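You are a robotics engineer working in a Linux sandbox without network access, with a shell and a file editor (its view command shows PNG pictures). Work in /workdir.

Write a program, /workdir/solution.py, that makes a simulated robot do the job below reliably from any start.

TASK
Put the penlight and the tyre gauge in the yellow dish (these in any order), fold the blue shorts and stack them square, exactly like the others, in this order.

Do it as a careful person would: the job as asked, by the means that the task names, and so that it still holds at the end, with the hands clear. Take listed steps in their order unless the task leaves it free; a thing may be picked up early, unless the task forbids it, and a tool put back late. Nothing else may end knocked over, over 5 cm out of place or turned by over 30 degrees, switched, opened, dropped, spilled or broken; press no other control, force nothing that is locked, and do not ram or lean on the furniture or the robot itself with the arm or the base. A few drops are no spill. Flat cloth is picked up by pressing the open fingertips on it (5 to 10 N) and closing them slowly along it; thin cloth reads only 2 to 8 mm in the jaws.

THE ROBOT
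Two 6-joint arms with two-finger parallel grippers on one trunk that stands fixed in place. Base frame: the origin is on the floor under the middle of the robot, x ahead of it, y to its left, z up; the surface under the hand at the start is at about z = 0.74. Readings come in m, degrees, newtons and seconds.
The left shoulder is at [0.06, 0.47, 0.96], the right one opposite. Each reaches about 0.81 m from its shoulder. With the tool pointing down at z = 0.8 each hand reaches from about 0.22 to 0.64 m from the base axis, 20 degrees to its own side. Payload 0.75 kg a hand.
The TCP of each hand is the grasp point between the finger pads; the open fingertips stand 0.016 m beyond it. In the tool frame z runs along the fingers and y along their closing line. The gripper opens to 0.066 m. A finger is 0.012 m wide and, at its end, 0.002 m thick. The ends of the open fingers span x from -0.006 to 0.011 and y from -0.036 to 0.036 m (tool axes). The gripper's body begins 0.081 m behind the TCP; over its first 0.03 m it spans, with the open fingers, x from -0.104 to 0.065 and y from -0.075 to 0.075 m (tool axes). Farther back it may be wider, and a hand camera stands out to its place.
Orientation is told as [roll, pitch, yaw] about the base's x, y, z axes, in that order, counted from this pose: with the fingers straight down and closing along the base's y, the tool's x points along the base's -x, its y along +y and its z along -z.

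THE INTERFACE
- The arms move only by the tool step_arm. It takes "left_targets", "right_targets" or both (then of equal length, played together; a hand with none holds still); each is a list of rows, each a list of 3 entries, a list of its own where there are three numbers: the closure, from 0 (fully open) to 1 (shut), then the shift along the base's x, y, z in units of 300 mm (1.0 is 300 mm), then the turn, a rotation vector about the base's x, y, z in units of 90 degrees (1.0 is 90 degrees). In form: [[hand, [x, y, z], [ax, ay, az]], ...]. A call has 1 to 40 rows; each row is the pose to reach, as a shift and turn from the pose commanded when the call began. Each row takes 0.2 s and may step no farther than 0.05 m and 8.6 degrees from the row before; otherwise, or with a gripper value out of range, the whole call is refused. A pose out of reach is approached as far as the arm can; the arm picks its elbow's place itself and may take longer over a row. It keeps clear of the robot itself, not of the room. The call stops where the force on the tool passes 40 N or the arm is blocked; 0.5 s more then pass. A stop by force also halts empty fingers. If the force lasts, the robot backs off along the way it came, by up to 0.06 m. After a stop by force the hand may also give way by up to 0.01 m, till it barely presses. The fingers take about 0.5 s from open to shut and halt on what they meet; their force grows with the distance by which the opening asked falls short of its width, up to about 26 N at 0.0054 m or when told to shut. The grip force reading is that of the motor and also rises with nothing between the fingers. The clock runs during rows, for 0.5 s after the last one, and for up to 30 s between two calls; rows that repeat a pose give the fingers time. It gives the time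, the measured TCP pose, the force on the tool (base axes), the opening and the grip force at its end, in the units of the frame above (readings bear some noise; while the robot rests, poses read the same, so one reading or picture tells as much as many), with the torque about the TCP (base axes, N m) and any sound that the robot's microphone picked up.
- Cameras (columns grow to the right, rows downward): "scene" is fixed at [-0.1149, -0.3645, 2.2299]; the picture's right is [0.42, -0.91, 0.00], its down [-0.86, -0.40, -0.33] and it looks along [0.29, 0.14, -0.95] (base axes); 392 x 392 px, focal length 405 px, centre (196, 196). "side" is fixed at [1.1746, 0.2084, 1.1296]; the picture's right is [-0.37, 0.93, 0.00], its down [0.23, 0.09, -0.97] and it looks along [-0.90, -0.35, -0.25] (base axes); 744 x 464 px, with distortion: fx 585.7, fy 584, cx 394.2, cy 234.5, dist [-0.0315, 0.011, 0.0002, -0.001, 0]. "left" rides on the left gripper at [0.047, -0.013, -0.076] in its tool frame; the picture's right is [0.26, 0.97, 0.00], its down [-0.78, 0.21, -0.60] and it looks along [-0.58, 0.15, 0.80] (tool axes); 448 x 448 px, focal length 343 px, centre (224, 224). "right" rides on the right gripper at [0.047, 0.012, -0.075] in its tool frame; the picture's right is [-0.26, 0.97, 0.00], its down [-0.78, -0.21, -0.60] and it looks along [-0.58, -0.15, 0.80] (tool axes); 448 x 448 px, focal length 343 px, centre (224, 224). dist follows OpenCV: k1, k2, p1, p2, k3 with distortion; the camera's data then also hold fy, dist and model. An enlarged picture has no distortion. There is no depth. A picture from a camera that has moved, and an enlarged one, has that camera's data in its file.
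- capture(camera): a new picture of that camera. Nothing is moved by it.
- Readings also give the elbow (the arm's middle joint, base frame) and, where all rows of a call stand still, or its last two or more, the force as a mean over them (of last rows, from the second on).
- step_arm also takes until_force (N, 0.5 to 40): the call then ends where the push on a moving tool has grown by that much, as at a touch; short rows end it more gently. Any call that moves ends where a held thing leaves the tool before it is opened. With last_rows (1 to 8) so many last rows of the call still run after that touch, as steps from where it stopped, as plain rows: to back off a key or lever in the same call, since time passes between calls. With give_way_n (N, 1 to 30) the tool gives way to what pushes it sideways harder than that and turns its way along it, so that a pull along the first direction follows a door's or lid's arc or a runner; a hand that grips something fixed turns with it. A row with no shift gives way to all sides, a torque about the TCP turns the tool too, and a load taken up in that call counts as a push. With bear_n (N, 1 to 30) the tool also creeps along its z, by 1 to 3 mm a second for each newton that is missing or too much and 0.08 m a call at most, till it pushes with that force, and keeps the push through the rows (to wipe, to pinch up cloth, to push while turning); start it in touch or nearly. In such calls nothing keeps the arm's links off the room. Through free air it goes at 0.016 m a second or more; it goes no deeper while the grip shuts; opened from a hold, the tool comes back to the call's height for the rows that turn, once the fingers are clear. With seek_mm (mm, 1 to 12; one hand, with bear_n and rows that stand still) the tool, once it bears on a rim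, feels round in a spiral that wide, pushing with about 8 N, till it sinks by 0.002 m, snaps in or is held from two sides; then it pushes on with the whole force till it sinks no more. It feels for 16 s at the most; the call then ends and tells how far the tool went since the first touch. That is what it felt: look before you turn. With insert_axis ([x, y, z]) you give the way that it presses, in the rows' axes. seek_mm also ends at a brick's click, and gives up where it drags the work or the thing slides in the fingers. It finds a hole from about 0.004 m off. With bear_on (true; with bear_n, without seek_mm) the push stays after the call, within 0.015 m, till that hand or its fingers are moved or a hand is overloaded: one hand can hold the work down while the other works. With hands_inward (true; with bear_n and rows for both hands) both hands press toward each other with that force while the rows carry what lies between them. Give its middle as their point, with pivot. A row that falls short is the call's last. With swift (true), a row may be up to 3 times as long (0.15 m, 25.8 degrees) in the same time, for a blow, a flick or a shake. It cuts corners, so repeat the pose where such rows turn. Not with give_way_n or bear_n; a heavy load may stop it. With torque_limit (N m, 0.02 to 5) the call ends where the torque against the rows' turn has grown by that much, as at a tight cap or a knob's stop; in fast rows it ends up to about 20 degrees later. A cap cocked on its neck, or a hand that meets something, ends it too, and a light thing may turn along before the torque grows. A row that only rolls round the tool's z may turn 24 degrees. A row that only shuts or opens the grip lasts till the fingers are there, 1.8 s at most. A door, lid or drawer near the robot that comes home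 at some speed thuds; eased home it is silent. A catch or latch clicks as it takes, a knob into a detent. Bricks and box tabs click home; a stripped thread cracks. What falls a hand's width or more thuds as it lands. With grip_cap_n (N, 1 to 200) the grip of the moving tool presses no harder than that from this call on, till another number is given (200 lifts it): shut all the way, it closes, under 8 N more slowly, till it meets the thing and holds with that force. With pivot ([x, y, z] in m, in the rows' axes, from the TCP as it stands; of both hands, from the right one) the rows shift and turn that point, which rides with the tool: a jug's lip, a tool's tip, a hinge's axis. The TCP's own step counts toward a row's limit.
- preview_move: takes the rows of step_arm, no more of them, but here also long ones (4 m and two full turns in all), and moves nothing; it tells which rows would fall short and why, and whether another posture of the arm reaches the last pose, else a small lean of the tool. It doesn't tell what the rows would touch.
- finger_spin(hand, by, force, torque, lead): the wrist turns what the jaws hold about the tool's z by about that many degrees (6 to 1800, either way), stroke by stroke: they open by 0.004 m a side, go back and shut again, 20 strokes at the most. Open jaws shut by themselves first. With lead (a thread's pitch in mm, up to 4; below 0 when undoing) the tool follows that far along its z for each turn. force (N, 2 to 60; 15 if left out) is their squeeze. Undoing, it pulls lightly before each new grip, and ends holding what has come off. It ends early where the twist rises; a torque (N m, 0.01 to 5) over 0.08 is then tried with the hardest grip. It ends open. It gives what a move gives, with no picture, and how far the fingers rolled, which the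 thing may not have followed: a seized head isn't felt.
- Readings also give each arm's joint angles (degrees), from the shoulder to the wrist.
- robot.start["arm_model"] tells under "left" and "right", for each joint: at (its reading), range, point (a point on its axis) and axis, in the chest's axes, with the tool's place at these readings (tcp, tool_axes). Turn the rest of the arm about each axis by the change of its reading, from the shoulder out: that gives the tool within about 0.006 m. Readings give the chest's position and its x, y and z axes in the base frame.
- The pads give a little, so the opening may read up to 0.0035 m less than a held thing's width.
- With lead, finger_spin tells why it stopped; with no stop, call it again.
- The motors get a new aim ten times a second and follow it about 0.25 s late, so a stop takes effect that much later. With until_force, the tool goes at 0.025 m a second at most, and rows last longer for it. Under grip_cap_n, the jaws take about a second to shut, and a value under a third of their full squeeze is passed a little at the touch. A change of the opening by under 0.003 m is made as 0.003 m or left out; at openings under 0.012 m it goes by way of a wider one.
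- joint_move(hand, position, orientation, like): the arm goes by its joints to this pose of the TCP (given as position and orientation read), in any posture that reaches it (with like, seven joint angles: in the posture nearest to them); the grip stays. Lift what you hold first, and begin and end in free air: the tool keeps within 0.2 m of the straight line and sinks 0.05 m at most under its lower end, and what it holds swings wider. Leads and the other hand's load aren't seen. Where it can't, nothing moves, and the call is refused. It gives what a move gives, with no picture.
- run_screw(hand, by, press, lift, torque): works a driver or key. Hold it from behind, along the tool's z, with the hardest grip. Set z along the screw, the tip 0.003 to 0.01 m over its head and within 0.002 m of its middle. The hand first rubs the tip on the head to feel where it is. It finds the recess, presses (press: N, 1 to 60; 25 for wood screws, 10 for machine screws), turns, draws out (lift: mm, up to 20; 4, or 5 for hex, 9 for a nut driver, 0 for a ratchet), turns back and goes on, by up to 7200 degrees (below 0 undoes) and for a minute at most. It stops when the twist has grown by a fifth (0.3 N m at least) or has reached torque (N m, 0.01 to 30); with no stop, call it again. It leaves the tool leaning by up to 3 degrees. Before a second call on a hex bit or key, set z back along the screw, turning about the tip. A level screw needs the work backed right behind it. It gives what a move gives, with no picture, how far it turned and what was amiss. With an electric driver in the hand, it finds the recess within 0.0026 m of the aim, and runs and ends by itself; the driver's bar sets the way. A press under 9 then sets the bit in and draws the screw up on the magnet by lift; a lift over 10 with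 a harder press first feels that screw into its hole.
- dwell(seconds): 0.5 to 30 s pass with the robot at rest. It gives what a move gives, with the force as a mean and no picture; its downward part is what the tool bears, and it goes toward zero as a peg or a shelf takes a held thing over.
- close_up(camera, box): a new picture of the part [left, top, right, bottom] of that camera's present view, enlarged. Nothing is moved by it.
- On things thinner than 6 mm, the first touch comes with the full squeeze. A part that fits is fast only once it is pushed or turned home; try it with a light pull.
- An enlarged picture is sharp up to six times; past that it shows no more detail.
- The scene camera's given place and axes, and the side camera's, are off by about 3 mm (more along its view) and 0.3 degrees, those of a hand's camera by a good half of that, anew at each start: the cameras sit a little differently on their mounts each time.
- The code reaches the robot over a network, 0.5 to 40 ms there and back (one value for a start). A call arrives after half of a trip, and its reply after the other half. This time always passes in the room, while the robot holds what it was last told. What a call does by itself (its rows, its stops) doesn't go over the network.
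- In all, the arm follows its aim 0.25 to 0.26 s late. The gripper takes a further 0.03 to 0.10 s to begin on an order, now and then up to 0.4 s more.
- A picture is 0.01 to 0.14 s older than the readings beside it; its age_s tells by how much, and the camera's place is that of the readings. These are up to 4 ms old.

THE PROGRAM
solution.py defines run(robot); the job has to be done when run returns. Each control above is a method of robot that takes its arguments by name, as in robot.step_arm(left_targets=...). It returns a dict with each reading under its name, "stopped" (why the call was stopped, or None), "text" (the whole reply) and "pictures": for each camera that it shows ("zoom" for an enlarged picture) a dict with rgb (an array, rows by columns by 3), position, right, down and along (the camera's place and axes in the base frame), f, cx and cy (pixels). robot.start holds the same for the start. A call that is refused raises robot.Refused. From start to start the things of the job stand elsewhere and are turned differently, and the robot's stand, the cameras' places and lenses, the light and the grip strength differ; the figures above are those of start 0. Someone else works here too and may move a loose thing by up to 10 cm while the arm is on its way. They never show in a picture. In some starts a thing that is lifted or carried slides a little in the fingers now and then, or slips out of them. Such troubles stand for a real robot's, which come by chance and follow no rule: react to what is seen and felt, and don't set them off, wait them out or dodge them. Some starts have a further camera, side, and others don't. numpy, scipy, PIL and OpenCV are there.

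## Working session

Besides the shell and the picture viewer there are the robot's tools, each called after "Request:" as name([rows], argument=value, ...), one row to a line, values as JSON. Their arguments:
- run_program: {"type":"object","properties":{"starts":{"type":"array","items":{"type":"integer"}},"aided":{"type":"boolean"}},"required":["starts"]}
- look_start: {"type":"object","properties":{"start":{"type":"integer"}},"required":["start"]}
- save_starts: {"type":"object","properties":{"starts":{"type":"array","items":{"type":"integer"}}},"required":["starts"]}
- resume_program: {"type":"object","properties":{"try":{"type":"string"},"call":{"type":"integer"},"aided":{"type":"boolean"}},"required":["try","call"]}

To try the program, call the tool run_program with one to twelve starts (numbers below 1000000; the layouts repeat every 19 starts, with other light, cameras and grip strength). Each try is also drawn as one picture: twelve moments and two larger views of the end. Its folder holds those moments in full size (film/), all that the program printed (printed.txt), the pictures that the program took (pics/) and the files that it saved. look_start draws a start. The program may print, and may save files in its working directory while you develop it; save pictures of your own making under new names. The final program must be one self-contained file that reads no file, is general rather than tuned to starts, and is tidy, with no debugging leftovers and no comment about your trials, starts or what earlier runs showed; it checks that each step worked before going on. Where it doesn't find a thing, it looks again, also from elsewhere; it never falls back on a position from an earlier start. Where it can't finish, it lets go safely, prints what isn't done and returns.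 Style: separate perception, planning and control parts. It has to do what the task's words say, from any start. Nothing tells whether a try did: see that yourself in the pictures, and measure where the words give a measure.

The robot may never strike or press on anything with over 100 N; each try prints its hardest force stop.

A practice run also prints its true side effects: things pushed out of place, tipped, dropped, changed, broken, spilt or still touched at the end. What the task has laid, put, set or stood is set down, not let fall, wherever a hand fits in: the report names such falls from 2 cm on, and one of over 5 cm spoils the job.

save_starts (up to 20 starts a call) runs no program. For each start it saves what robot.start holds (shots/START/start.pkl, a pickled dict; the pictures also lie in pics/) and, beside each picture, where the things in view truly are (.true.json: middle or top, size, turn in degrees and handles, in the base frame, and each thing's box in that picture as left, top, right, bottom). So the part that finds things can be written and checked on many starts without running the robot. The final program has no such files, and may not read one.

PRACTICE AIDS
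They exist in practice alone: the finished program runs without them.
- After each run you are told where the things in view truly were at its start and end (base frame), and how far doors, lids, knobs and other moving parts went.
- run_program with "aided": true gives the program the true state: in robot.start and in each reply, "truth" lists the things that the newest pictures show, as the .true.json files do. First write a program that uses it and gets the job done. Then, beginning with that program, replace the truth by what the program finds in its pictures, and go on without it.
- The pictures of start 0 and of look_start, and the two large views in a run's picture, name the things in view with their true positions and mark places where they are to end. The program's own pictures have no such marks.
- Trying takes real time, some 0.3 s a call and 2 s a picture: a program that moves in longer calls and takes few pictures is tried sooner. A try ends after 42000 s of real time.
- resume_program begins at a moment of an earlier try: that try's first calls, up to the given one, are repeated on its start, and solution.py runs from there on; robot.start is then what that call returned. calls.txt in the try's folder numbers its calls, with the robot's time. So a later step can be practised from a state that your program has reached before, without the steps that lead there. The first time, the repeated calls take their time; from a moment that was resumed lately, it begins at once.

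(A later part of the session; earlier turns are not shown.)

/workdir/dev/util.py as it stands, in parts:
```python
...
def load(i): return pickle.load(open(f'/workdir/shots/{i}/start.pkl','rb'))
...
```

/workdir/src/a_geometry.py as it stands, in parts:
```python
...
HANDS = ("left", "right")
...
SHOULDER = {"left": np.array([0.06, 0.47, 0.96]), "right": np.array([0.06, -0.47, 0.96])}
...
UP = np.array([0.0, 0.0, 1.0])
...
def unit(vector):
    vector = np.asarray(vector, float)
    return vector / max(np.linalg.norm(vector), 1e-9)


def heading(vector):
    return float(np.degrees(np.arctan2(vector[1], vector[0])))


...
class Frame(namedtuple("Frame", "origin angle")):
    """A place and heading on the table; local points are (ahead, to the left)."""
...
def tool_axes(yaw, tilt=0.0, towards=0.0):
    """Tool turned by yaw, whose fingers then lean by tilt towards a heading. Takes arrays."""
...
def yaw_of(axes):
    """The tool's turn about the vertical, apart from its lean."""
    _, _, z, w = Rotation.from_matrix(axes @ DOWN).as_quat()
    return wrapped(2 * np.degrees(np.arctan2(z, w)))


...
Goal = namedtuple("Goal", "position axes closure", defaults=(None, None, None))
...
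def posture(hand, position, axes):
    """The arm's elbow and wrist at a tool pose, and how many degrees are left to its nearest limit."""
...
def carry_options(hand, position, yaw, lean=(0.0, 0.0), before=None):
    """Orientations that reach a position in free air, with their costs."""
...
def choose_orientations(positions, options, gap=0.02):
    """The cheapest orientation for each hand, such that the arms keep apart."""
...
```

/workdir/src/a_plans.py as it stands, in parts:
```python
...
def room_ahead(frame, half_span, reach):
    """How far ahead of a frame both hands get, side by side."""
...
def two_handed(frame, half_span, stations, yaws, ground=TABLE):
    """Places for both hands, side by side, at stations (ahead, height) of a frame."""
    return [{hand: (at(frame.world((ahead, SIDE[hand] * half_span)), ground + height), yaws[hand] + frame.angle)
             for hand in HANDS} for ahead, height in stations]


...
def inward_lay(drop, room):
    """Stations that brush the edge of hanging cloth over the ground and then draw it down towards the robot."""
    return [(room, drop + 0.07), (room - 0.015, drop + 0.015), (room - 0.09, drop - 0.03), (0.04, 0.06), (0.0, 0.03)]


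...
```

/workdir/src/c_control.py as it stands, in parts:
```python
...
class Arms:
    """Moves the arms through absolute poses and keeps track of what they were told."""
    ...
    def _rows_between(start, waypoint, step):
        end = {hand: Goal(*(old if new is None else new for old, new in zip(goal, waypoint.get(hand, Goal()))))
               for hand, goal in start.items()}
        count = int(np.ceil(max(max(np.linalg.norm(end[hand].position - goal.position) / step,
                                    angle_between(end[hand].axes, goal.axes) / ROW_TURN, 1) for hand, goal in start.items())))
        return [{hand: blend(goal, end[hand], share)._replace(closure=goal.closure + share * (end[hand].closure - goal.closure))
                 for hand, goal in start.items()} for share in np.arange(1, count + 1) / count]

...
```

View /workdir/view/a.png

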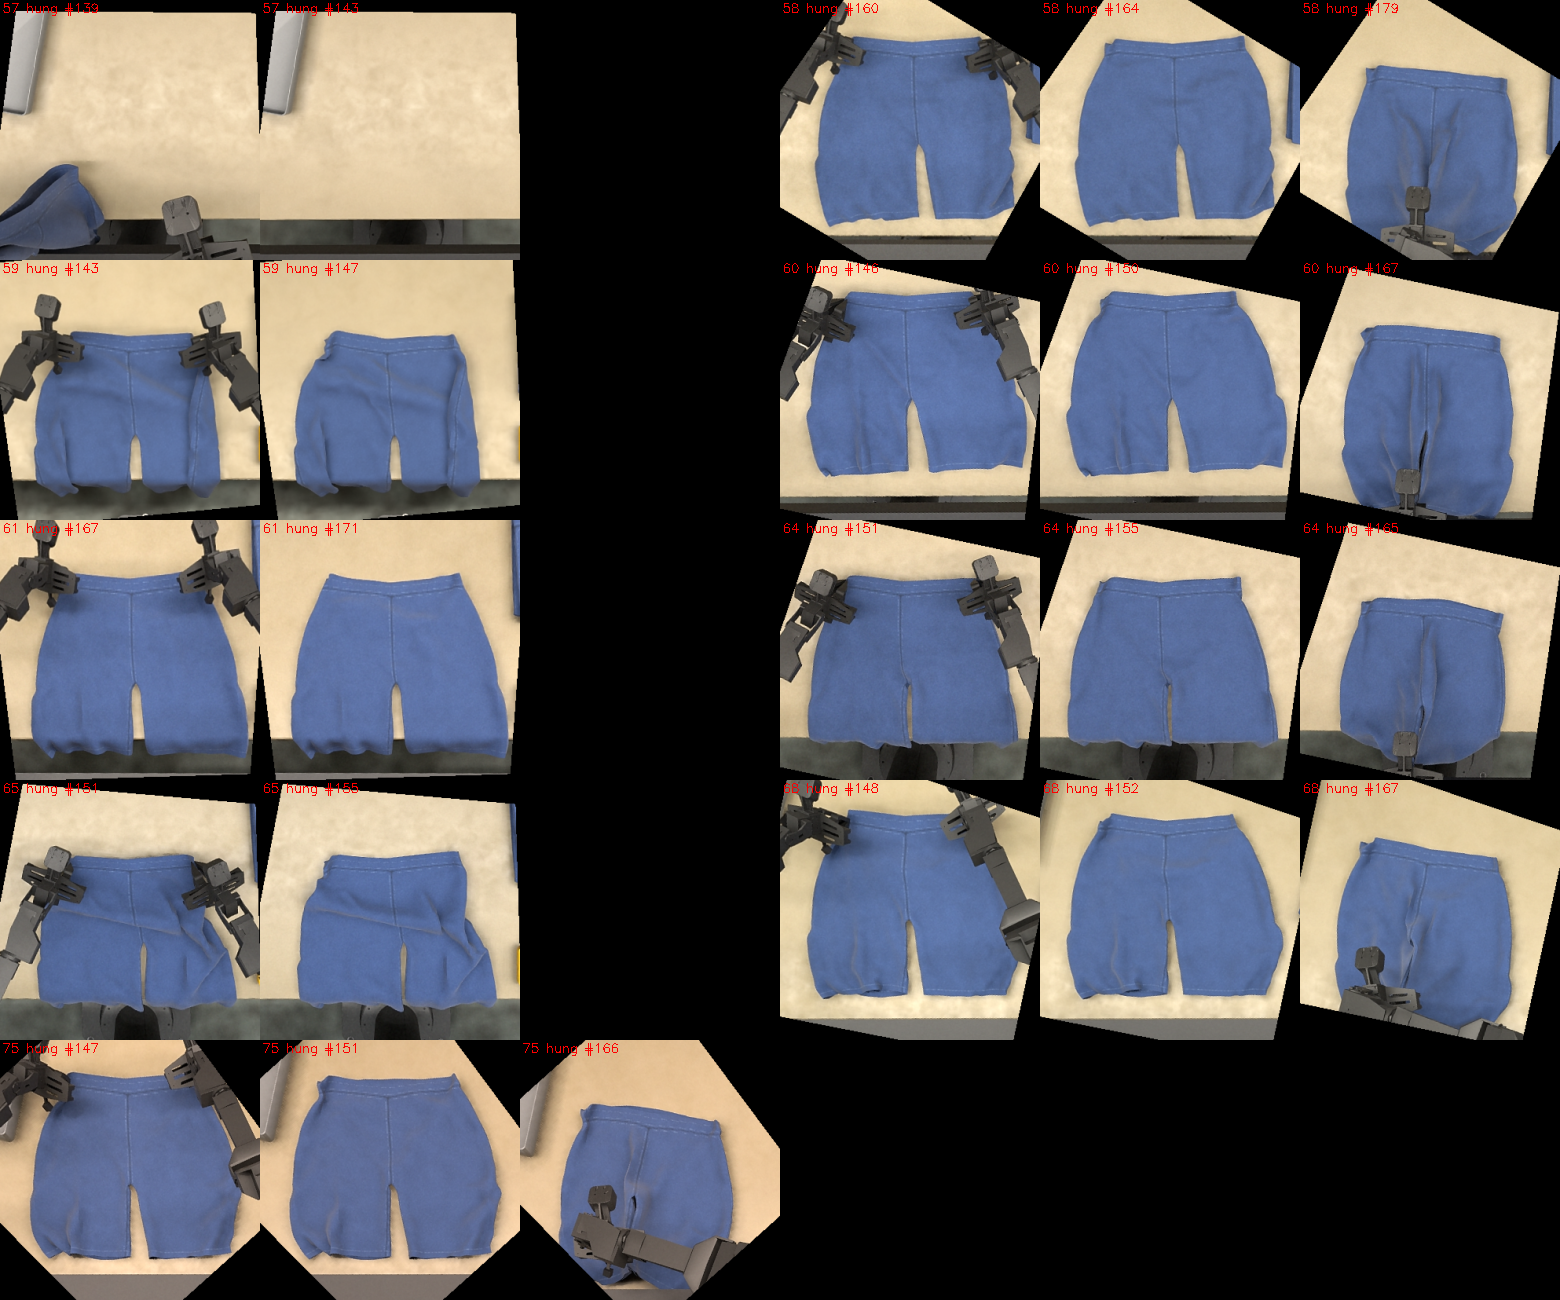

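```bash
cd /workdir; python3 dev/stages.py 024_start58,024_start60,024_start64,024_start68,024_start75 260 6 halved:zoom:0 packed:zoom:0 fetched:zoom:0 fetched:zoom:1 fetched:zoom:2 stacked:zoom:0; grep -A6 -E "lay_flat" runs/024_start57/log.txt | cut -c1-260 | head -20
```

```text
#137 [163.5 rt607] lay_flat<take_centre_line | l [0.241 0.148 1.268] e[ 1 -3  3] F[-1  1 -8] o0.0027 g23 y-21 t16 | r [ 0.245 -0.201  1.258] e[ 5  9 -7] F[2 6 0] o0.0019 g23 y21 t14
#138 [165.6 rt623] lay_flat<take_centre_line | l [0.315 0.151 1.16 ] e[-380    1  385] F[ 3 -2  1] o0.0027 g22 y-20 t0 | r [ 0.311 -0.214  1.162] e[-383   -3  387] F[-1 -1 -1] o0.0 g18 y20 t0
    >> stopped in row 4 (right hand): the held thing left the tool; the commanded pose is now the measured one
#139 close_up scene cloth [[0.203, 0.232, 0.709], [0.199, 0.13, 0.539], [0.381, 0.085, 0.822], [0.322, 0.165, 1.129]] neck [0.35, 0.165, 0.932] open 0.15 top 1.156
   = inner_hem_corners None
#140 [166.8 rt635] release<take_centre_line | l [0.314 0.151 1.16 ] e[0 0 0] F[ 0  0 -2] o0.0449 g0 y-20 t1 | r [ 0.31  -0.214  1.162] e[-1  0  0] F[0 0 0] o0.0452 g0 y20 t1
#141 [167.5 rt641] withdraw<release | l [0.312 0.153 1.194] e[ -3   2 -46] F[-5  3 -6] o0.0449 g0 y-20 t1 | r [ 0.31  -0.214  1.204] e[ -1   0 -39] F[-3 -3 -4] o0.0452 g0 y20 t1
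    >> left hand OOR: row 1 (row 1: joint 5 at its end (1 is at the shoulder); short by 0.007 m and 0.0 degrees)
```

View /workdir/view/a.png

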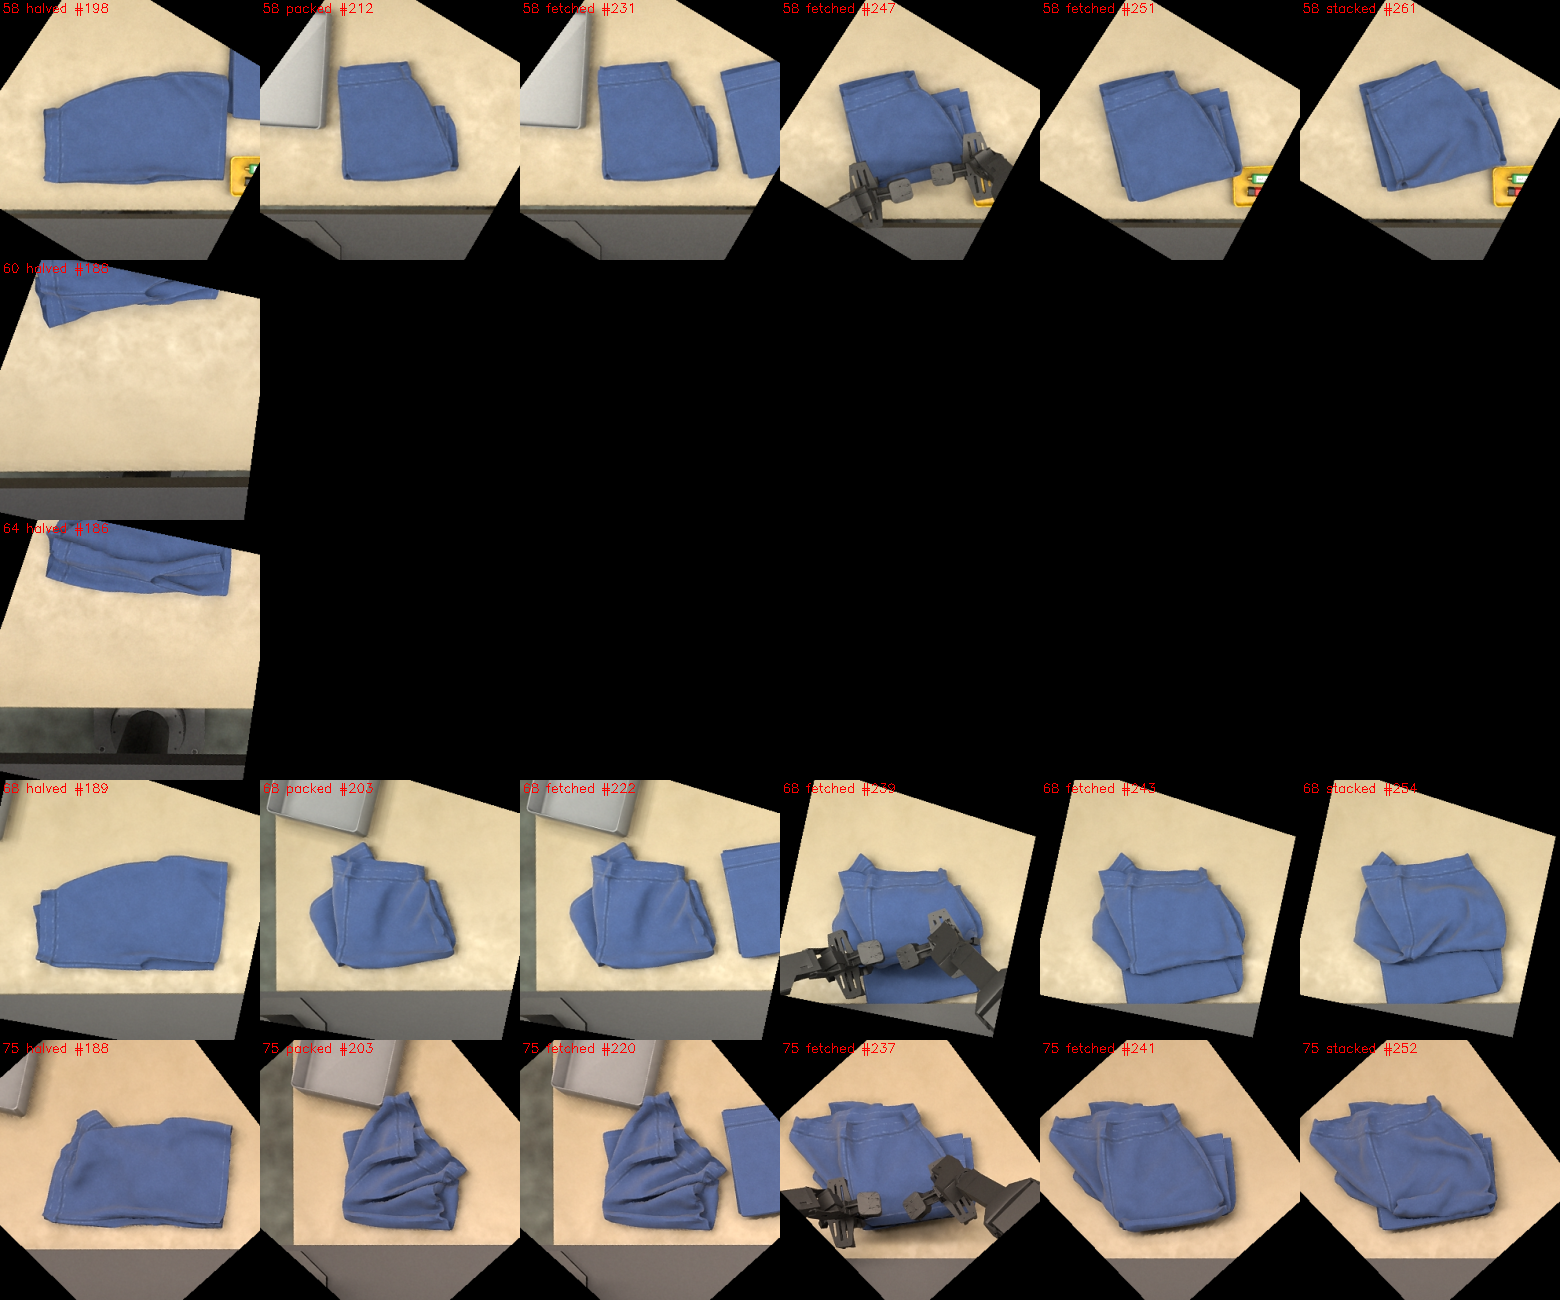

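```bash
cd /workdir; for s in 60 64; do echo == $s; sed -n '/STAGE hung/,/STAGE halved/p' runs/024_start$s/log.txt | grep -v "travel\|park" | sed 's/ rt[0-9]*//; s/<take_centre_line//' | cut -c1-215 | tail -n +5; done
```

```text
== 60
   = inner_hem_corners [[0.246, -0.078], [0.25, -0.026]]
#147 [176.2] release | l [0.683 0.141 0.769] e[-5  2 -6] F[-8  3  2] o0.0446 g0 y-20 t39 | r [ 0.685 -0.198  0.779] e[-3  1  4] F[2 1 2] o0.0446 g0 y20 t30
#148 [177.1] withdraw<release | l [0.649 0.16  0.812] e[ -5   2 -28] F[ 6 -4 -2] o0.0446 g0 y-20 t38 | r [ 0.658 -0.215  0.825] e[ -4  -1 -22] F[ 7  2 -2] o0.0446 g0 y20 t28
#150 close_up scene cloth [[0.242, 0.178, 0.757], [0.266, -0.294, 0.742], [0.698, -0.195, 0.755], [0.687, 0.139, 0.741]] neck [0.689, -0.034, 0.742] open 0.88 top 0.771
   = inner_hem_corners [[0.246, -0.078], [0.25, -0.026]]
#151 [187.7] hover<take_hems | r [ 0.266 -0.054  0.832] e[ 0 -3 12] F[-1  0  3] o0.0656 g0 y-4 t1
#152 capture right
   = inner_hem_corners [[0.251, -0.072], [0.254, -0.019]]
#153 [189.1] press<take_hems | r [ 0.269 -0.049  0.762] e[-1 -5  9] F[-2 -4  2] o0.0656 g0 y-4 t0
#154 [189.8] press<take_hems | r [ 0.269 -0.049  0.756] e[-1 -5 10] F[-2 -5  4] o0.0656 g0 y-4 t0
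#155 [190.5] press<take_hems | r [ 0.27  -0.047  0.756] e[ 0 -3 14] F[-2 -5  8] o0.0656 g0 y-4 t1
#156 [192.9] take_hems | r [ 0.271 -0.045  0.756] e[ 1 -1 14] F[-1 -2  6] o0.0254 g0 y-4 t1
#157 [194.3] take_hems | r [ 0.266 -0.054  0.775] e[ -4  -9 -11] F[ 1  2 -3] o0.0246 g0 y-4 t2
#158 [195.0] take_hems | r [ 0.269 -0.046  0.797] e[ -5  -9 -14] F[ 0  0 -2] o0.0246 g0 y-4 t2
#159 [196.2] hover<take_hems | r [ 0.268 -0.049  0.811] e[-3 -3 -9] F[ 2  5 -2] o0.0659 g0 y-0 t1
#160 capture right
   = inner_hem_corners [[0.25, -0.048], [0.243, -0.041]]
#161 [197.6] press<pinch | r [ 0.268 -0.043  0.765] e[ 2 -1 12] F[0 1 2] o0.0659 g0 y-0 t1
#162 [198.3] press<pinch | r [ 0.268 -0.043  0.759] e[ 2 -1 12] F[0 1 2] o0.0659 g0 y-0 t1
#163 [199.0] press<pinch | r [ 0.268 -0.043  0.756] e[ 2  0 15] F[ 0 -1  7] o0.0659 g0 y-0 t1
#164 [201.5] shut<pinch | r [ 0.268 -0.041  0.756] e[ 2  2 15] F[ 0  1 10] o0.0032 g33 y-0 t2
#165 [202.6] pinch<take_hems | r [ 0.263 -0.051  0.776] e[-1 -6 -9] F[ 2  5 -2] o0.0032 g33 y-0 t1
#166 [204.0] draw_waist_near | r [ 0.241 -0.007  0.873] e[  1  -7 -17] F[ 1 -1 -4] o0.0032 g33 y-0 t2
#167 close_up scene cloth [[0.195, 0.12, 0.755], [0.168, -0.169, 0.739], [0.625, -0.206, 0.756], [0.646, 0.14, 0.748]] neck [0.651, -0.045, 0.742] open 0.75 top 0.883
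   = far_edge F([ 0.656 -0.032] 0.0)
#168 [205.0] draw_waist_near | r [ 0.241 -0.004  0.912] e[  1  -4 -18] F[ 0  0 -4] o0.0032 g34 y-0 t2
#169 close_up scene cloth [[0.174, 0.084, 0.758], [0.152, -0.13, 0.731], [0.599, -0.202, 0.756], [0.622, 0.142, 0.748]] neck [0.632, -0.042, 0.742] open 0.69 top 0.922
   = far_edge F([ 0.638 -0.03 ] 0.0)
#170 [205.9] draw_waist_near | r [ 0.241 -0.001  0.951] e[  1  -1 -19] F[ 0  0 -4] o0.0032 g33 y-0 t2
#171 close_up scene cloth [[0.158, 0.027, 0.758], [0.142, -0.063, 0.724], [0.572, -0.198, 0.756], [0.585, 0.145, 0.747]] neck [0.604, -0.037, 0.742] open 0.61 top 0.961
   = far_edge F([ 0.611 -0.027] 0.0)
#172 [206.9] draw_waist_near | r [0.241 0.001 0.993] e[  1   0 -17] F[-1 -1 -4] o0.0032 g33 y-0 t2
#173 close_up scene cloth [[0.191, 0.0, 0.77], [0.176, 0.004, 0.746], [0.537, -0.191, 0.756], [0.538, 0.15, 0.747]] neck [0.566, -0.032, 0.742] open 0.5 top 1.003
   = far_edge F([ 0.571 -0.024] 0.0)
#174 [212.8] hover<take_waist_middle | l [ 0.543 -0.015  0.812] e[-2  6 -4] F[-3  4  1] o0.0446 g0 y-20 t44
#175 capture left
#176 [214.2] press<pinch | l [ 0.55  -0.025  0.76 ] e[ 4  0 21] F[-5  6 14] o0.0446 g0 y-20 t46
#177 [216.1] shut<pinch | l [ 0.551 -0.026  0.76 ] e[ 5 -2 21] F[-2  3 13] o0.0051 g32 y-20 t46
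#178 [217.2] pinch<take_waist_middle | l [ 0.542 -0.015  0.761] e[ -3   4 -19] F[ 5 -6 -1] o0.0049 g32 y-21 t44
STAGE line
#179 [221.1] halve<main | l [0.506 0.155 1.089] e[  6  -5 -21] F[ 5 -4  0] o0.0046 g32 y69 t18 | r [ 0.501 -0.218  1.114] e[1 2 4] F[-7 -3 -5] o0.0032 g33 y90 t9
#180 [221.9] stretch<halve | l [0.504 0.166 1.089] e[  4  -6 -20] F[ 7 -6  2] o0.0046 g32 y70 t18 | r [ 0.506 -0.226  1.096] e[  6   6 -14] F[9 5 2] o0.0032 g33 y90 t7
#181 [222.7] stretch<halve | l [0.505 0.178 1.089] e[  4  -6 -20] F[ 7 -6  3] o0.0046 g32 y70 t18 | r [ 0.505 -0.238  1.099] e[  5   6 -13] F[8 4 3] o0.0032 g33 y90 t7
#182 [223.4] stretch<halve | l [0.503 0.185 1.089] e[  2 -11 -20] F[ 6 -8  2] o0.0046 g32 y69 t18 | r [ 0.504 -0.245  1.099] e[  4  11 -12] F[8 7 2] o0.0032 g33 y90 t8
#183 [226.4] lay_inwards<halve | l [0.782 0.209 1.089] e[ 0 -6 -6] F[ 0 -1 -1] o0.0046 g32 y70 t79 | r [ 0.781 -0.21   1.088] e[ 0  5 -7] F[-8 -4 -2] o0.0032 g33 y91 t77
#184 [228.8] lay_inwards<halve | l [0.662 0.205 0.954] e[387 -11 184] F[-7  2 -3] o0.0046 g31 y69 t35 | r [ 0.643 -0.206  0.834] e[368   9  64] F[-3  0  0] o0.0032 g33 y91 t22
    >> stopped in row 9 (right hand): the arm was blocked; the commanded pose is now the measured one
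#185 [229.7] release<halve | l [0.666 0.208 0.955] e[3 4 1] F[-7  2 -1] o0.0446 g0 y69 t35 | r [ 0.647 -0.21   0.839] e[ 4 -4  5] F[-4 -2  0] o0.0451 g0 y91 t22
#186 [230.6] withdraw<release | l [0.641 0.218 1.006] e[ 12   5 -17] F[ 7 -4  1] o0.0446 g0 y70 t34 | r [ 0.629 -0.217  0.899] e[  8  -5 -11] F[8 3 0] o0.0451 g0 y91 t22
STAGE halved
== 64
   = inner_hem_corners [[0.288, -0.036], [0.288, -0.026]]
#152 [183.2] release | l [0.685 0.148 0.769] e[-7  2 -6] F[-5  4  2] o0.0449 g0 y-20 t39 | r [ 0.681 -0.197  0.778] e[-10   9   3] F[-1 -1 -1] o0.0454 g0 y21 t29
#153 [184.1] withdraw<release | l [0.649 0.168 0.811] e[ -9   2 -30] F[ 7 -3 -1] o0.0449 g0 y-20 t38 | r [ 0.66  -0.222  0.825] e[ -6   0 -22] F[ 7  2 -2] o0.0454 g0 y20 t28
#155 close_up scene cloth [[0.254, 0.197, 0.682], [0.255, -0.294, 0.689], [0.695, -0.2, 0.763], [0.678, 0.139, 0.741]] neck [0.684, -0.047, 0.742] open 0.84 top 0.767
   = inner_hem_corners [[0.288, -0.036], [0.288, -0.028]]
#156 [195.1] hover<take_hems | r [ 0.304 -0.038  0.827] e[-2 -6  7] F[-2 -5  0] o0.066 g0 y-0 t0
#157 capture right
   = inner_hem_corners [[0.26, -0.039], [0.268, -0.034]]
#158 [196.4] press<pinch | r [ 0.285 -0.033  0.765] e[ 2  0 12] F[0 1 1] o0.066 g0 y0 t1
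#159 [197.1] press<pinch | r [ 0.285 -0.033  0.759] e[ 2  0 14] F[0 0 4] o0.066 g0 y0 t1
#160 [197.9] press<pinch | r [ 0.286 -0.032  0.76 ] e[ 3  1 19] F[-1 -3 12] o0.066 g0 y-0 t2
#161 [203.4] shut<pinch | r [ 0.287 -0.03   0.759] e[ 4  2 17] F[ 0 -2 10] o0.0039 g9 y-0 t2
#162 [204.5] pinch<take_hems | r [ 0.28  -0.043  0.775] e[ -1  -6 -10] F[ 3  6 -2] o0.0039 g9 y-0 t1
#163 [211.1] tighten<pinch | r [ 0.28  -0.042  0.775] e[ -1  -5 -10] F[0 0 0] o0.0039 g10 y-0 t1
#164 [212.5] draw_waist_near | r [ 0.241 -0.007  0.872] e[  1  -7 -18] F[ 1 -1 -3] o0.0039 g9 y-0 t2
#165 close_up scene cloth [[0.216, 0.102, 0.642], [0.235, -0.094, 0.618], [0.587, -0.209, 0.763], [0.613, 0.134, 0.742]] neck [0.62, -0.06, 0.742] open 0.64 top 0.868
   = far_edge F([ 0.628 -0.032] 0.0)
#166 [213.4] draw_waist_near | r [ 0.241 -0.005  0.912] e[  1  -5 -18] F[ 0  0 -4] o0.0039 g10 y-0 t2
#167 close_up scene cloth [[0.214, 0.051, 0.658], [0.222, -0.033, 0.639], [0.559, -0.207, 0.763], [0.589, 0.135, 0.742]] neck [0.6, -0.059, 0.742] open 0.58 top 0.907
   = far_edge F([ 0.61  -0.032] 0.0)
#168 [214.4] draw_waist_near | r [ 0.242 -0.003  0.952] e[  2  -3 -18] F[ 1  0 -4] o0.0039 g10 y-0 t2
#169 close_up scene cloth [[0.178, 0.0, 0.694], [0.198, -0.001, 0.678], [0.532, -0.203, 0.763], [0.563, 0.136, 0.742]] neck [0.576, -0.056, 0.742] open 0.51 top 0.946
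   = far_edge F([ 0.587 -0.029] 0.0)
#170 [215.4] draw_waist_near | r [ 0.242 -0.001  0.993] e[  3  -1 -17] F[ 1 -1 -4] o0.0039 g10 y-0 t2
#171 close_up scene cloth [[0.179, -0.052, 0.745], [0.202, -0.041, 0.721], [0.486, -0.198, 0.763], [0.522, 0.138, 0.742]] neck [0.541, -0.054, 0.742] open 0.44 top 0.987
   = far_edge F([ 0.552 -0.026] 0.0)
#172 [221.4] hover<take_waist_middle | l [ 0.521 -0.018  0.812] e[-5  5 -5] F[-4  5  1] o0.0449 g0 y-15 t39
#173 capture left
#174 [222.7] press<pinch | l [ 0.529 -0.029  0.759] e[ 0 -2 17] F[-5  5 13] o0.0446 g0 y-15 t41
#175 [225.2] shut<pinch | l [ 0.529 -0.032  0.758] e[-1 -5 17] F[-1 -1 10] o0.0023 g26 y-15 t42
#176 [226.3] pinch<take_waist_middle | l [ 0.519 -0.018  0.759] e[ -7   5 -22] F[ 4 -6  1] o0.0023 g25 y-16 t39
STAGE line
#177 [230.3] halve<main | l [0.505 0.156 1.089] e[  5  -4 -21] F[ 4 -4  0] o0.0021 g25 y74 t18 | r [ 0.5   -0.217  1.114] e[0 3 4] F[-8 -3 -7] o0.0039 g10 y90 t9
#178 [231.1] stretch<halve | l [0.503 0.167 1.089] e[  3  -5 -21] F[ 6 -5  3] o0.0021 g25 y75 t18 | r [ 0.505 -0.227  1.103] e[ 5  5 -8] F[7 5 2] o0.0039 g10 y90 t7
#179 [231.8] stretch<halve | l [0.502 0.176 1.088] e[  2  -8 -20] F[ 6 -7  2] o0.0021 g25 y75 t18 | r [ 0.505 -0.236  1.099] e[  6   8 -13] F[8 7 2] o0.0039 g10 y90 t7
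#180 [232.5] stretch<halve | l [0.498 0.181 1.089] e[ -1 -15 -20] F[  6 -11   1] o0.0021 g24 y74 t18 | r [ 0.503 -0.24   1.099] e[  3  15 -12] F[ 8 10  2] o0.0039 g10 y91 t8
#181 [235.7] lay_inwards<halve | l [0.778 0.209 1.085] e[ -2  -2 -10] F[-5  2 -1] o0.0021 g25 y75 t79 | r [ 0.781 -0.206  1.087] e[ 2  5 -8] F[-8 -3 -2] o0.004 g9 y91 t77
#182 [238.0] lay_inwards<halve | l [0.658 0.202 0.952] e[335  -9 182] F[-6  1 -2] o0.0021 g24 y74 t35 | r [ 0.643 -0.203  0.838] e[320   8  68] F[-3  0  1] o0.0039 g10 y92 t22
    >> stopped in row 9 (right hand): the arm was blocked; the commanded pose is now the measured one
#183 [239.5] release<halve | l [0.662 0.206 0.955] e[5 4 3] F[-5  3  0] o0.0453 g0 y75 t35 | r [ 0.644 -0.201  0.84 ] e[1 2 2] F[-2  0 -1] o0.0449 g0 y92 t22
#184 [240.4] withdraw<release | l [0.635 0.214 1.004] e[ 11   3 -17] F[ 6 -3  0] o0.0453 g0 y75 t34 | r [ 0.63  -0.211  0.902] e[  9  -2 -11] F[ 4  2 -1] o0.0449 g0 y91 t21
STAGE halved
```

```bash
cd /workdir; cat dev/fake.py; sed -n 1,3p runs/024_start60/calls.txt; grep -n "^ *18[34]\b" runs/024_start60/calls.txt | cut -c1-600; for s in 58 68 75; do grep -A1 "lay_inwards<halve" runs/024_start$s/log.txt | cut -c1-200; done
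```

```text
# kinematic stand-in for the robot: checks that solution.py's rows are legal and reachable
import sys,copy,json,os
sys.path.insert(0,'/workdir/dev'); from util import load,truth,pic
os.makedirs('/tmp/fk',exist_ok=True); os.chdir('/tmp/fk')
exec(open('/workdir/solution.py').read())
class Fake:
    class Refused(Exception): pass
    def __init__(s,i):
        s.start=load(i); s.T=list({**truth(i,'side'),**truth(i)}.values()); s.start['truth']=s.T; s.r=dict(s.start); s.t=0
        s.c={h:(np.array(s.r[h+'_position']),Rotation.from_euler('xyz',s.r[h+'_orientation'],degrees=True).as_matrix()@DOWN) for h in HANDS}
    def step_arm(s,**k):
        c0=dict(s.c); n=len(k.get('left_targets') or k['right_targets']); assert n<=40; worst={}
        for i in range(n):
            for h in HANDS:
                if h+'_targets' not in k: continue
                g,d,w=k[h+'_targets'][i]; p=c0[h][0]+0.3*np.array(d); R=Rotation.from_rotvec(np.array(w)*np.pi/2).as_matrix()@c0[h][1]
                assert np.linalg.norm(p-s.c[h][0])<0.0501 and angle_between(R,s.c[h][1])<8.6
                s.c[h]=(p,R); worst[h]=min(worst.get(h,99),float(posture(h,p,R).slack))
                s.r[h+'_opening']=max(0.003,0.066*(1-g)); s.r[h+'_grip_force']=25.; s.r[h+'_position']=p; s.r[h+'_orientation']=Rotation.from_matrix(R@DOWN).as_euler('xyz',degrees=True); s.r[h+'_contact_force']=[0,-10*SIDE[h],12]
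            worst['gap']=min(worst.get('gap',99),1000*float(clearance(s.c['left'][0],s.c['left'][1][None],s.c['right'][0],s.c['right'][1][None])[0,0]))
        s.t+=0.2*n+0.5; bad={a:round(b) for a,b in worst.items() if b<0}
        return {**s.r,'clock':s.t,'stopped':None,'text':f'BAD {bad}' if bad else 'clock'}
    def capture(s,camera): return {'pictures':s.start['pictures'],'truth':s.T}
    def close_up(s,**k): return {'pictures':{'zoom':s.start['pictures']['scene']},'truth':s.T}
    def put(s,A,B,C,D,N):
        t=next(t for t in s.T if t['name']=='blue shorts'); t['own_corners']=[list(x) for x in (A,B,C,D)]; t['neck']=list(N)
    def parked(s):
        for h in HANDS: s.c[h]=(np.array([0.24,0.45*SIDE[h],1.0]),tool_axes(0.)); s.r[h+'_position']=s.c[h][0]; s.r[h+'_orientation']=[0,0,0]; s.start[h+'_position']=s.c[h][0]
        return s
1 5.1 s step_arm
2 5.1 s capture
3 5.1 s capture
183:183 226.4 s step_arm
184:184 228.8 s step_arm
#193 [239.6 rt873] lay_inwards<halve | l [0.781 0.208 1.079] e[  0  -8 -16] F[-4  1  0] o0.0047 g32 y85 t78 | r [ 0.78  -0.212  1.084] e[ -2   4 -11] F[-7 -3 -1] o0.0032 g32 y91 t79
#194 [243.7 rt911] lay_inwards<halve | l [0.275 0.214 0.772] e[ 0 -2  2] F[ 3 -7  2] o0.0046 g32 y85 t0 | r [ 0.277 -0.219  0.778] e[ 2 -3  8] F[2 7 0] o0.0032 g31 y90 t2
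#195 [245.4 rt930] release<halve | l [0.274 0.212 0.772] e[-1 -4  2] F[0 0 1] o0.0446 g0 y85 t1 | r [ 0.274 -0.222  0.776] e[-1 -6  6] F[2 2 0] o0.0452 g0 y90 t1
#184 [238.3 rt1052] lay_inwards<halve | l [0.781 0.215 1.084] e[  0  -1 -11] F[-6  3 -2] o0.0053 g28 y75 t79 | r [ 0.781 -0.213  1.088] e[ 0  3 -7] F[-6 -3 -2] o0.0032 g28 y91 t77
#185 [242.3 rt1082] lay_inwards<halve | l [0.275 0.215 0.776] e[-1 -1  6] F[ 2 -5  2] o0.0053 g28 y75 t1 | r [ 0.274 -0.216  0.778] e[-1  0  8] F[2 5 0] o0.0032 g28 y90 t2
#186 [244.5 rt1096] release<halve | l [0.274 0.215 0.776] e[-1 -1  6] F[-1  1  0] o0.0451 g0 y75 t1 | r [ 0.273 -0.217  0.777] e[-2 -1  7] F[1 3 0] o0.0451 g0 y90 t2
#183 [235.7 rt1013] lay_inwards<halve | l [0.784 0.217 1.083] e[  1  -5 -12] F[-7  4 -1] o0.002 g33 y70 t79 | r [ 0.784 -0.217  1.086] e[ 0  4 -9] F[-6 -2 -1] o0.0035 g33 y91 t77
#184 [239.8 rt1041] lay_inwards<halve | l [0.276 0.217 0.775] e[ 1 -4  5] F[ 2 -9 -1] o0.002 g33 y70 t1 | r [ 0.275 -0.22   0.779] e[0 1 9] F[ 2  9 -1] o0.0034 g33 y90 t1
#185 [240.7 rt1047] release<halve | l [0.274 0.222 0.773] e[-1  1  3] F[ 1 -2  0] o0.0455 g0 y70 t1 | r [ 0.273 -0.224  0.777] e[-2 -3  7] F[2 1 0] o0.0449 g0 y90 t2
```

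```bash
cd /workdir; cat > /tmp/t.py <<'E'
exec(open('/workdir/dev/lib.py').read())
def plan(yl,yr,half,lay,drop):
    before={'left':Goal(np.array([0.5,half,1.11]),tool_axes(yl,18,0)),'right':Goal(np.array([0.5,-half,1.11]),tool_axes(yr,8,0))}
    W=[before]
    for pl in two_handed(lay,half,inward_lay(drop,room_ahead(lay,half,0.765)),{'left':yl,'right':yr}):
        pos={h:pl[h][0] for h in HANDS}
        ax=choose_orientations(pos,{h:carry_options(h,pos[h],pl[h][1],before=W[-1][h]) for h in HANDS})
        W.append({h:Goal(pos[h],ax[h],1) for h in HANDS})
    for a,b in zip(W[:-1],W[1:]):
        a={h:a[h]._replace(closure=1) for h in a}
        for r in Arms._rows_between(a,b,0.048):
            o=''
            for h in HANDS:
                p,ax=r[h][:2]; P=posture(h,p,ax)
                wrist=P.wrist; al=unit(wrist-P.elbow); bend=np.degrees(np.arccos(al@ax[:,2])); rad=unit((wrist-SHOULDER[h])*[1,1,0]); acr=np.cross(UP,rad); tw=np.degrees(np.arctan2(acr@ax[:,2],np.cross(acr,al)@ax[:,2]))
                o+=f' | {p.round(2)} tilt {np.degrees(np.arccos(-ax[2,2])):.0f} to {heading(ax[:,2]):.0f} yaw {yaw_of(ax):.0f} sl {P.slack:.0f} bend {bend:.0f} tw {tw:.0f} roll {P.roll:.0f}'
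            print(o)
        print()
plan(69,90,0.215,Frame(np.array([0.275,0]),0.),0.285)
E
python3 /tmp/t.py
```

```text
Traceback (most recent call last):
  File "/tmp/t.py", line 19, in <module>
    plan(69,90,0.215,Frame(np.array([0.275,0]),0.),0.285)
    ~~~~^^^^^^^^^^^^^^^^^^^^^^^^^^^^^^^^^^^^^^^^^^^^^^^^^
  File "/tmp/t.py", line 11, in plan
    for r in Arms._rows_between(a,b,0.048):
             ^^^^
NameError: name 'Arms' is not defined
```

```bash
cd /workdir; head -12 dev/lib.py; sed -i "1a exec(open('/workdir/src/c_control.py').read())" /tmp/t.py; python3 /tmp/t.py; python3 - <<'E'
import pickle
s=pickle.load(open('/workdir/shots/0/start.pkl','rb'))
print([ (j['at'],j['range']) for j in s['arm_model']['right']['joints']] if 'joints' in s['arm_model']['right'] else s['arm_model']['right'])
E
```

```text
import sys,glob,os,json,re; sys.path.insert(0,'/workdir/dev')
from util import load,truth,grid,save,pic
for _f in ['a_geometry','a_plans']+sorted(os.path.basename(x)[:-3] for x in glob.glob('/workdir/src/b_*.py')): exec(open(f'/workdir/src/{_f}.py').read())
np.set_printoptions(precision=3,suppress=True,linewidth=200)
def show(v,mask=None,pts=(),lines=(),txt='',size=None):
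    "top view drawn with +x up, +y left"
    im=np.clip(v.rgb*(240/max(np.percentile(v.rgb,98),100)),0,255).astype(np.uint8)*v.seen[...,None].astype(np.uint8)
    if mask is not None: im[mask^ndimage.binary_erosion(mask)]=(255,255,0)
    im=np.ascontiguousarray(im.transpose(1,0,2)[::-1,::-1]); n=len(im); k=(size or n)/n
    if size: im=cv2.resize(im,(size,size),interpolation=cv2.INTER_AREA if k<1 else cv2.INTER_LINEAR)
    px=lambda p:tuple(int(round(k*(n-0.5-c))) for c in v.pixels(p)[::-1])
    C=[(255,0,0),(0,255,0),(255,0,255),(0,255,255),(255,128,0),(255,255,255)]
 | [0.53 0.22 1.11] tilt 24 to -5 yaw 69 sl 18 bend 83 tw 11 roll -101 | [ 0.53 -0.22  1.11] tilt 15 to 8 yaw 90 sl 5 bend 99 tw -6 roll -61
 | [0.56 0.22 1.11] tilt 30 to -8 yaw 69 sl 20 bend 75 tw 12 roll -101 | [ 0.56 -0.22  1.11] tilt 22 to 11 yaw 90 sl 7 bend 89 tw -7 roll -61
 | [0.58 0.22 1.11] tilt 36 to -10 yaw 69 sl 21 bend 67 tw 13 roll -100 | [ 0.58 -0.22  1.11] tilt 29 to 12 yaw 90 sl 10 bend 79 tw -8 roll -62
 | [0.61 0.22 1.1 ] tilt 43 to -11 yaw 69 sl 22 bend 58 tw 14 roll -101 | [ 0.61 -0.22  1.1 ] tilt 37 to 13 yaw 90 sl 12 bend 69 tw -9 roll -62
 | [0.64 0.22 1.1 ] tilt 49 to -12 yaw 69 sl 22 bend 50 tw 15 roll -101 | [ 0.64 -0.22  1.1 ] tilt 44 to 14 yaw 90 sl 14 bend 59 tw -11 roll -61
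 | [0.67 0.22 1.1 ] tilt 55 to -13 yaw 69 sl 21 bend 42 tw 16 roll -102 | [ 0.67 -0.22  1.1 ] tilt 51 to 14 yaw 90 sl 15 bend 49 tw -12 roll -61
 | [0.7  0.22 1.1 ] tilt 61 to -14 yaw 69 sl 19 bend 34 tw 18 roll -103 | [ 0.7  -0.22  1.1 ] tilt 58 to 14 yaw 90 sl 15 bend 39 tw -14 roll -60
 | [0.72 0.22 1.1 ] tilt 67 to -14 yaw 69 sl 14 bend 26 tw 19 roll -104 | [ 0.72 -0.22  1.1 ] tilt 66 to 15 yaw 90 sl 14 bend 30 tw -16 roll -58
 | [0.75 0.22 1.1 ] tilt 74 to -15 yaw 69 sl 8 bend 20 tw 21 roll -106 | [ 0.75 -0.22  1.1 ] tilt 73 to 15 yaw 90 sl 10 bend 22 tw -19 roll -55
 | [0.78 0.22 1.1 ] tilt 80 to -15 yaw 69 sl 4 bend 16 tw 22 roll -106 | [ 0.78 -0.22  1.1 ] tilt 80 to 15 yaw 90 sl 4 bend 16 tw -22 roll -53

 | [0.77 0.22 1.07] tilt 75 to -15 yaw 69 sl 6 bend 18 tw 20 roll -105 | [ 0.77 -0.22  1.07] tilt 75 to 15 yaw 90 sl 6 bend 18 tw -20 roll -54
 | [0.77 0.22 1.04] tilt 70 to -15 yaw 69 sl 8 bend 20 tw 18 roll -103 | [ 0.77 -0.22  1.04] tilt 70 to 15 yaw 90 sl 8 bend 20 tw -18 roll -56

 | [0.75 0.22 1.03] tilt 62 to -15 yaw 69 sl 12 bend 27 tw 14 roll -99 | [ 0.75 -0.22  1.03] tilt 62 to 15 yaw 90 sl 12 bend 27 tw -14 roll -60
 | [0.73 0.22 1.02] tilt 55 to -15 yaw 69 sl 12 bend 36 tw 11 roll -97 | [ 0.73 -0.22  1.02] tilt 55 to 15 yaw 90 sl 12 bend 36 tw -11 roll -62
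 | [0.71 0.22 1.01] tilt 47 to -15 yaw 69 sl 11 bend 45 tw 9 roll -96 | [ 0.71 -0.22  1.01] tilt 47 to 15 yaw 90 sl 11 bend 45 tw -9 roll -63
 | [0.69 0.22 1.  ] tilt 40 to -15 yaw 69 sl 9 bend 54 tw 7 roll -95 | [ 0.69 -0.22  1.  ] tilt 40 to 15 yaw 90 sl 9 bend 54 tw -7 roll -64

 | [0.65 0.22 0.97] tilt 36 to -15 yaw 69 sl 23 bend 50 tw 8 roll -97 | [ 0.65 -0.22  0.97] tilt 36 to 15 yaw 90 sl 23 bend 50 tw -8 roll -62
 | [0.61 0.22 0.95] tilt 31 to -15 yaw 69 sl 36 bend 48 tw 8 roll -100 | [ 0.61 -0.22  0.95] tilt 31 to 15 yaw 90 sl 36 bend 48 tw -8 roll -59
 | [0.57 0.22 0.93] tilt 27 to -15 yaw 69 sl 35 bend 47 tw 8 roll -102 | [ 0.57 -0.22  0.93] tilt 27 to 15 yaw 90 sl 35 bend 47 tw -8 roll -57
 | [0.52 0.22 0.91] tilt 22 to -15 yaw 69 sl 34 bend 46 tw 8 roll -105 | [ 0.52 -0.22  0.91] tilt 22 to 15 yaw 90 sl 34 bend 46 tw -8 roll -54
 | [0.48 0.22 0.89] tilt 18 to -15 yaw 69 sl 34 bend 46 tw 8 roll -107 | [ 0.48 -0.22  0.89] tilt 18 to 15 yaw 90 sl 34 bend 46 tw -8 roll -52
 | [0.44 0.22 0.86] tilt 13 to -15 yaw 69 sl 33 bend 45 tw 7 roll -109 | [ 0.44 -0.22  0.86] tilt 13 to 15 yaw 90 sl 33 bend 45 tw -7 roll -50
 | [0.4  0.22 0.84] tilt 9 to -15 yaw 69 sl 33 bend 45 tw 5 roll -111 | [ 0.4  -0.22  0.84] tilt 9 to 15 yaw 90 sl 33 bend 45 tw -5 roll -48
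 | [0.36 0.22 0.82] tilt 4 to -15 yaw 69 sl 32 bend 44 tw 3 roll -113 | [ 0.36 -0.22  0.82] tilt 4 to 15 yaw 90 sl 32 bend 44 tw -3 roll -46
 | [0.32 0.22 0.8 ] tilt 0 to -7 yaw 69 sl 30 bend 42 tw 0 roll -114 | [ 0.32 -0.22  0.8 ] tilt 0 to 5 yaw 90 sl 30 bend 42 tw -0 roll -45

 | [0.3  0.22 0.78] tilt 0 to 0 yaw 69 sl 26 bend 38 tw 0 roll -116 | [ 0.3  -0.22  0.78] tilt 0 to 0 yaw 90 sl 26 bend 38 tw 0 roll -43
 | [0.28 0.22 0.77] tilt 0 to 0 yaw 69 sl 22 bend 34 tw 0 roll -119 | [ 0.28 -0.22  0.77] tilt 0 to 0 yaw 90 sl 22 bend 34 tw 0 roll -40

{'at': [52.01, 17.17, 0.0, 71.79, 0.18, 91.77, 51.9], 'range': [[-175.0, 175.0], [-104.0, 70.0], [0.0, 0.0], [2.0, 178.0], [-175.0, 175.0], [-105.0, 126.0], [-175.0, 175.0]], 'point': [[0.06, -0.47, -0.0481], [0.06, -0.47, 0.0], [0.06, -0.47, 0.0], [0.1495, -0.3554, 0.2691], [0.2726, -0.1978, 0.2727], [0.3342, -0.119, 0.2745], [0.3331, -0.1198, 0.1698]], 'axis': [[0.0, 0.0, 1.0], [-0.7881, 0.6156, 0.0], [0.0, 0.0, 0.0], [-0.7881, 0.6156, 0.0], [0.6155, 0.788, 0.0182], [-0.7881, 0.6155, 0.0031], [-0.0103, -0.0081, -0.9999]], 'slides': [False, False, False, False, False, False, False], 'tcp': [0.3322, -0.1206, 0.0748], 'tool_axes': [[-1.0, -0.0011, 0.0095], [-0.0012, 1.0, -0.0081], [-0.0095, -0.0081, -0.9999]]}
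```

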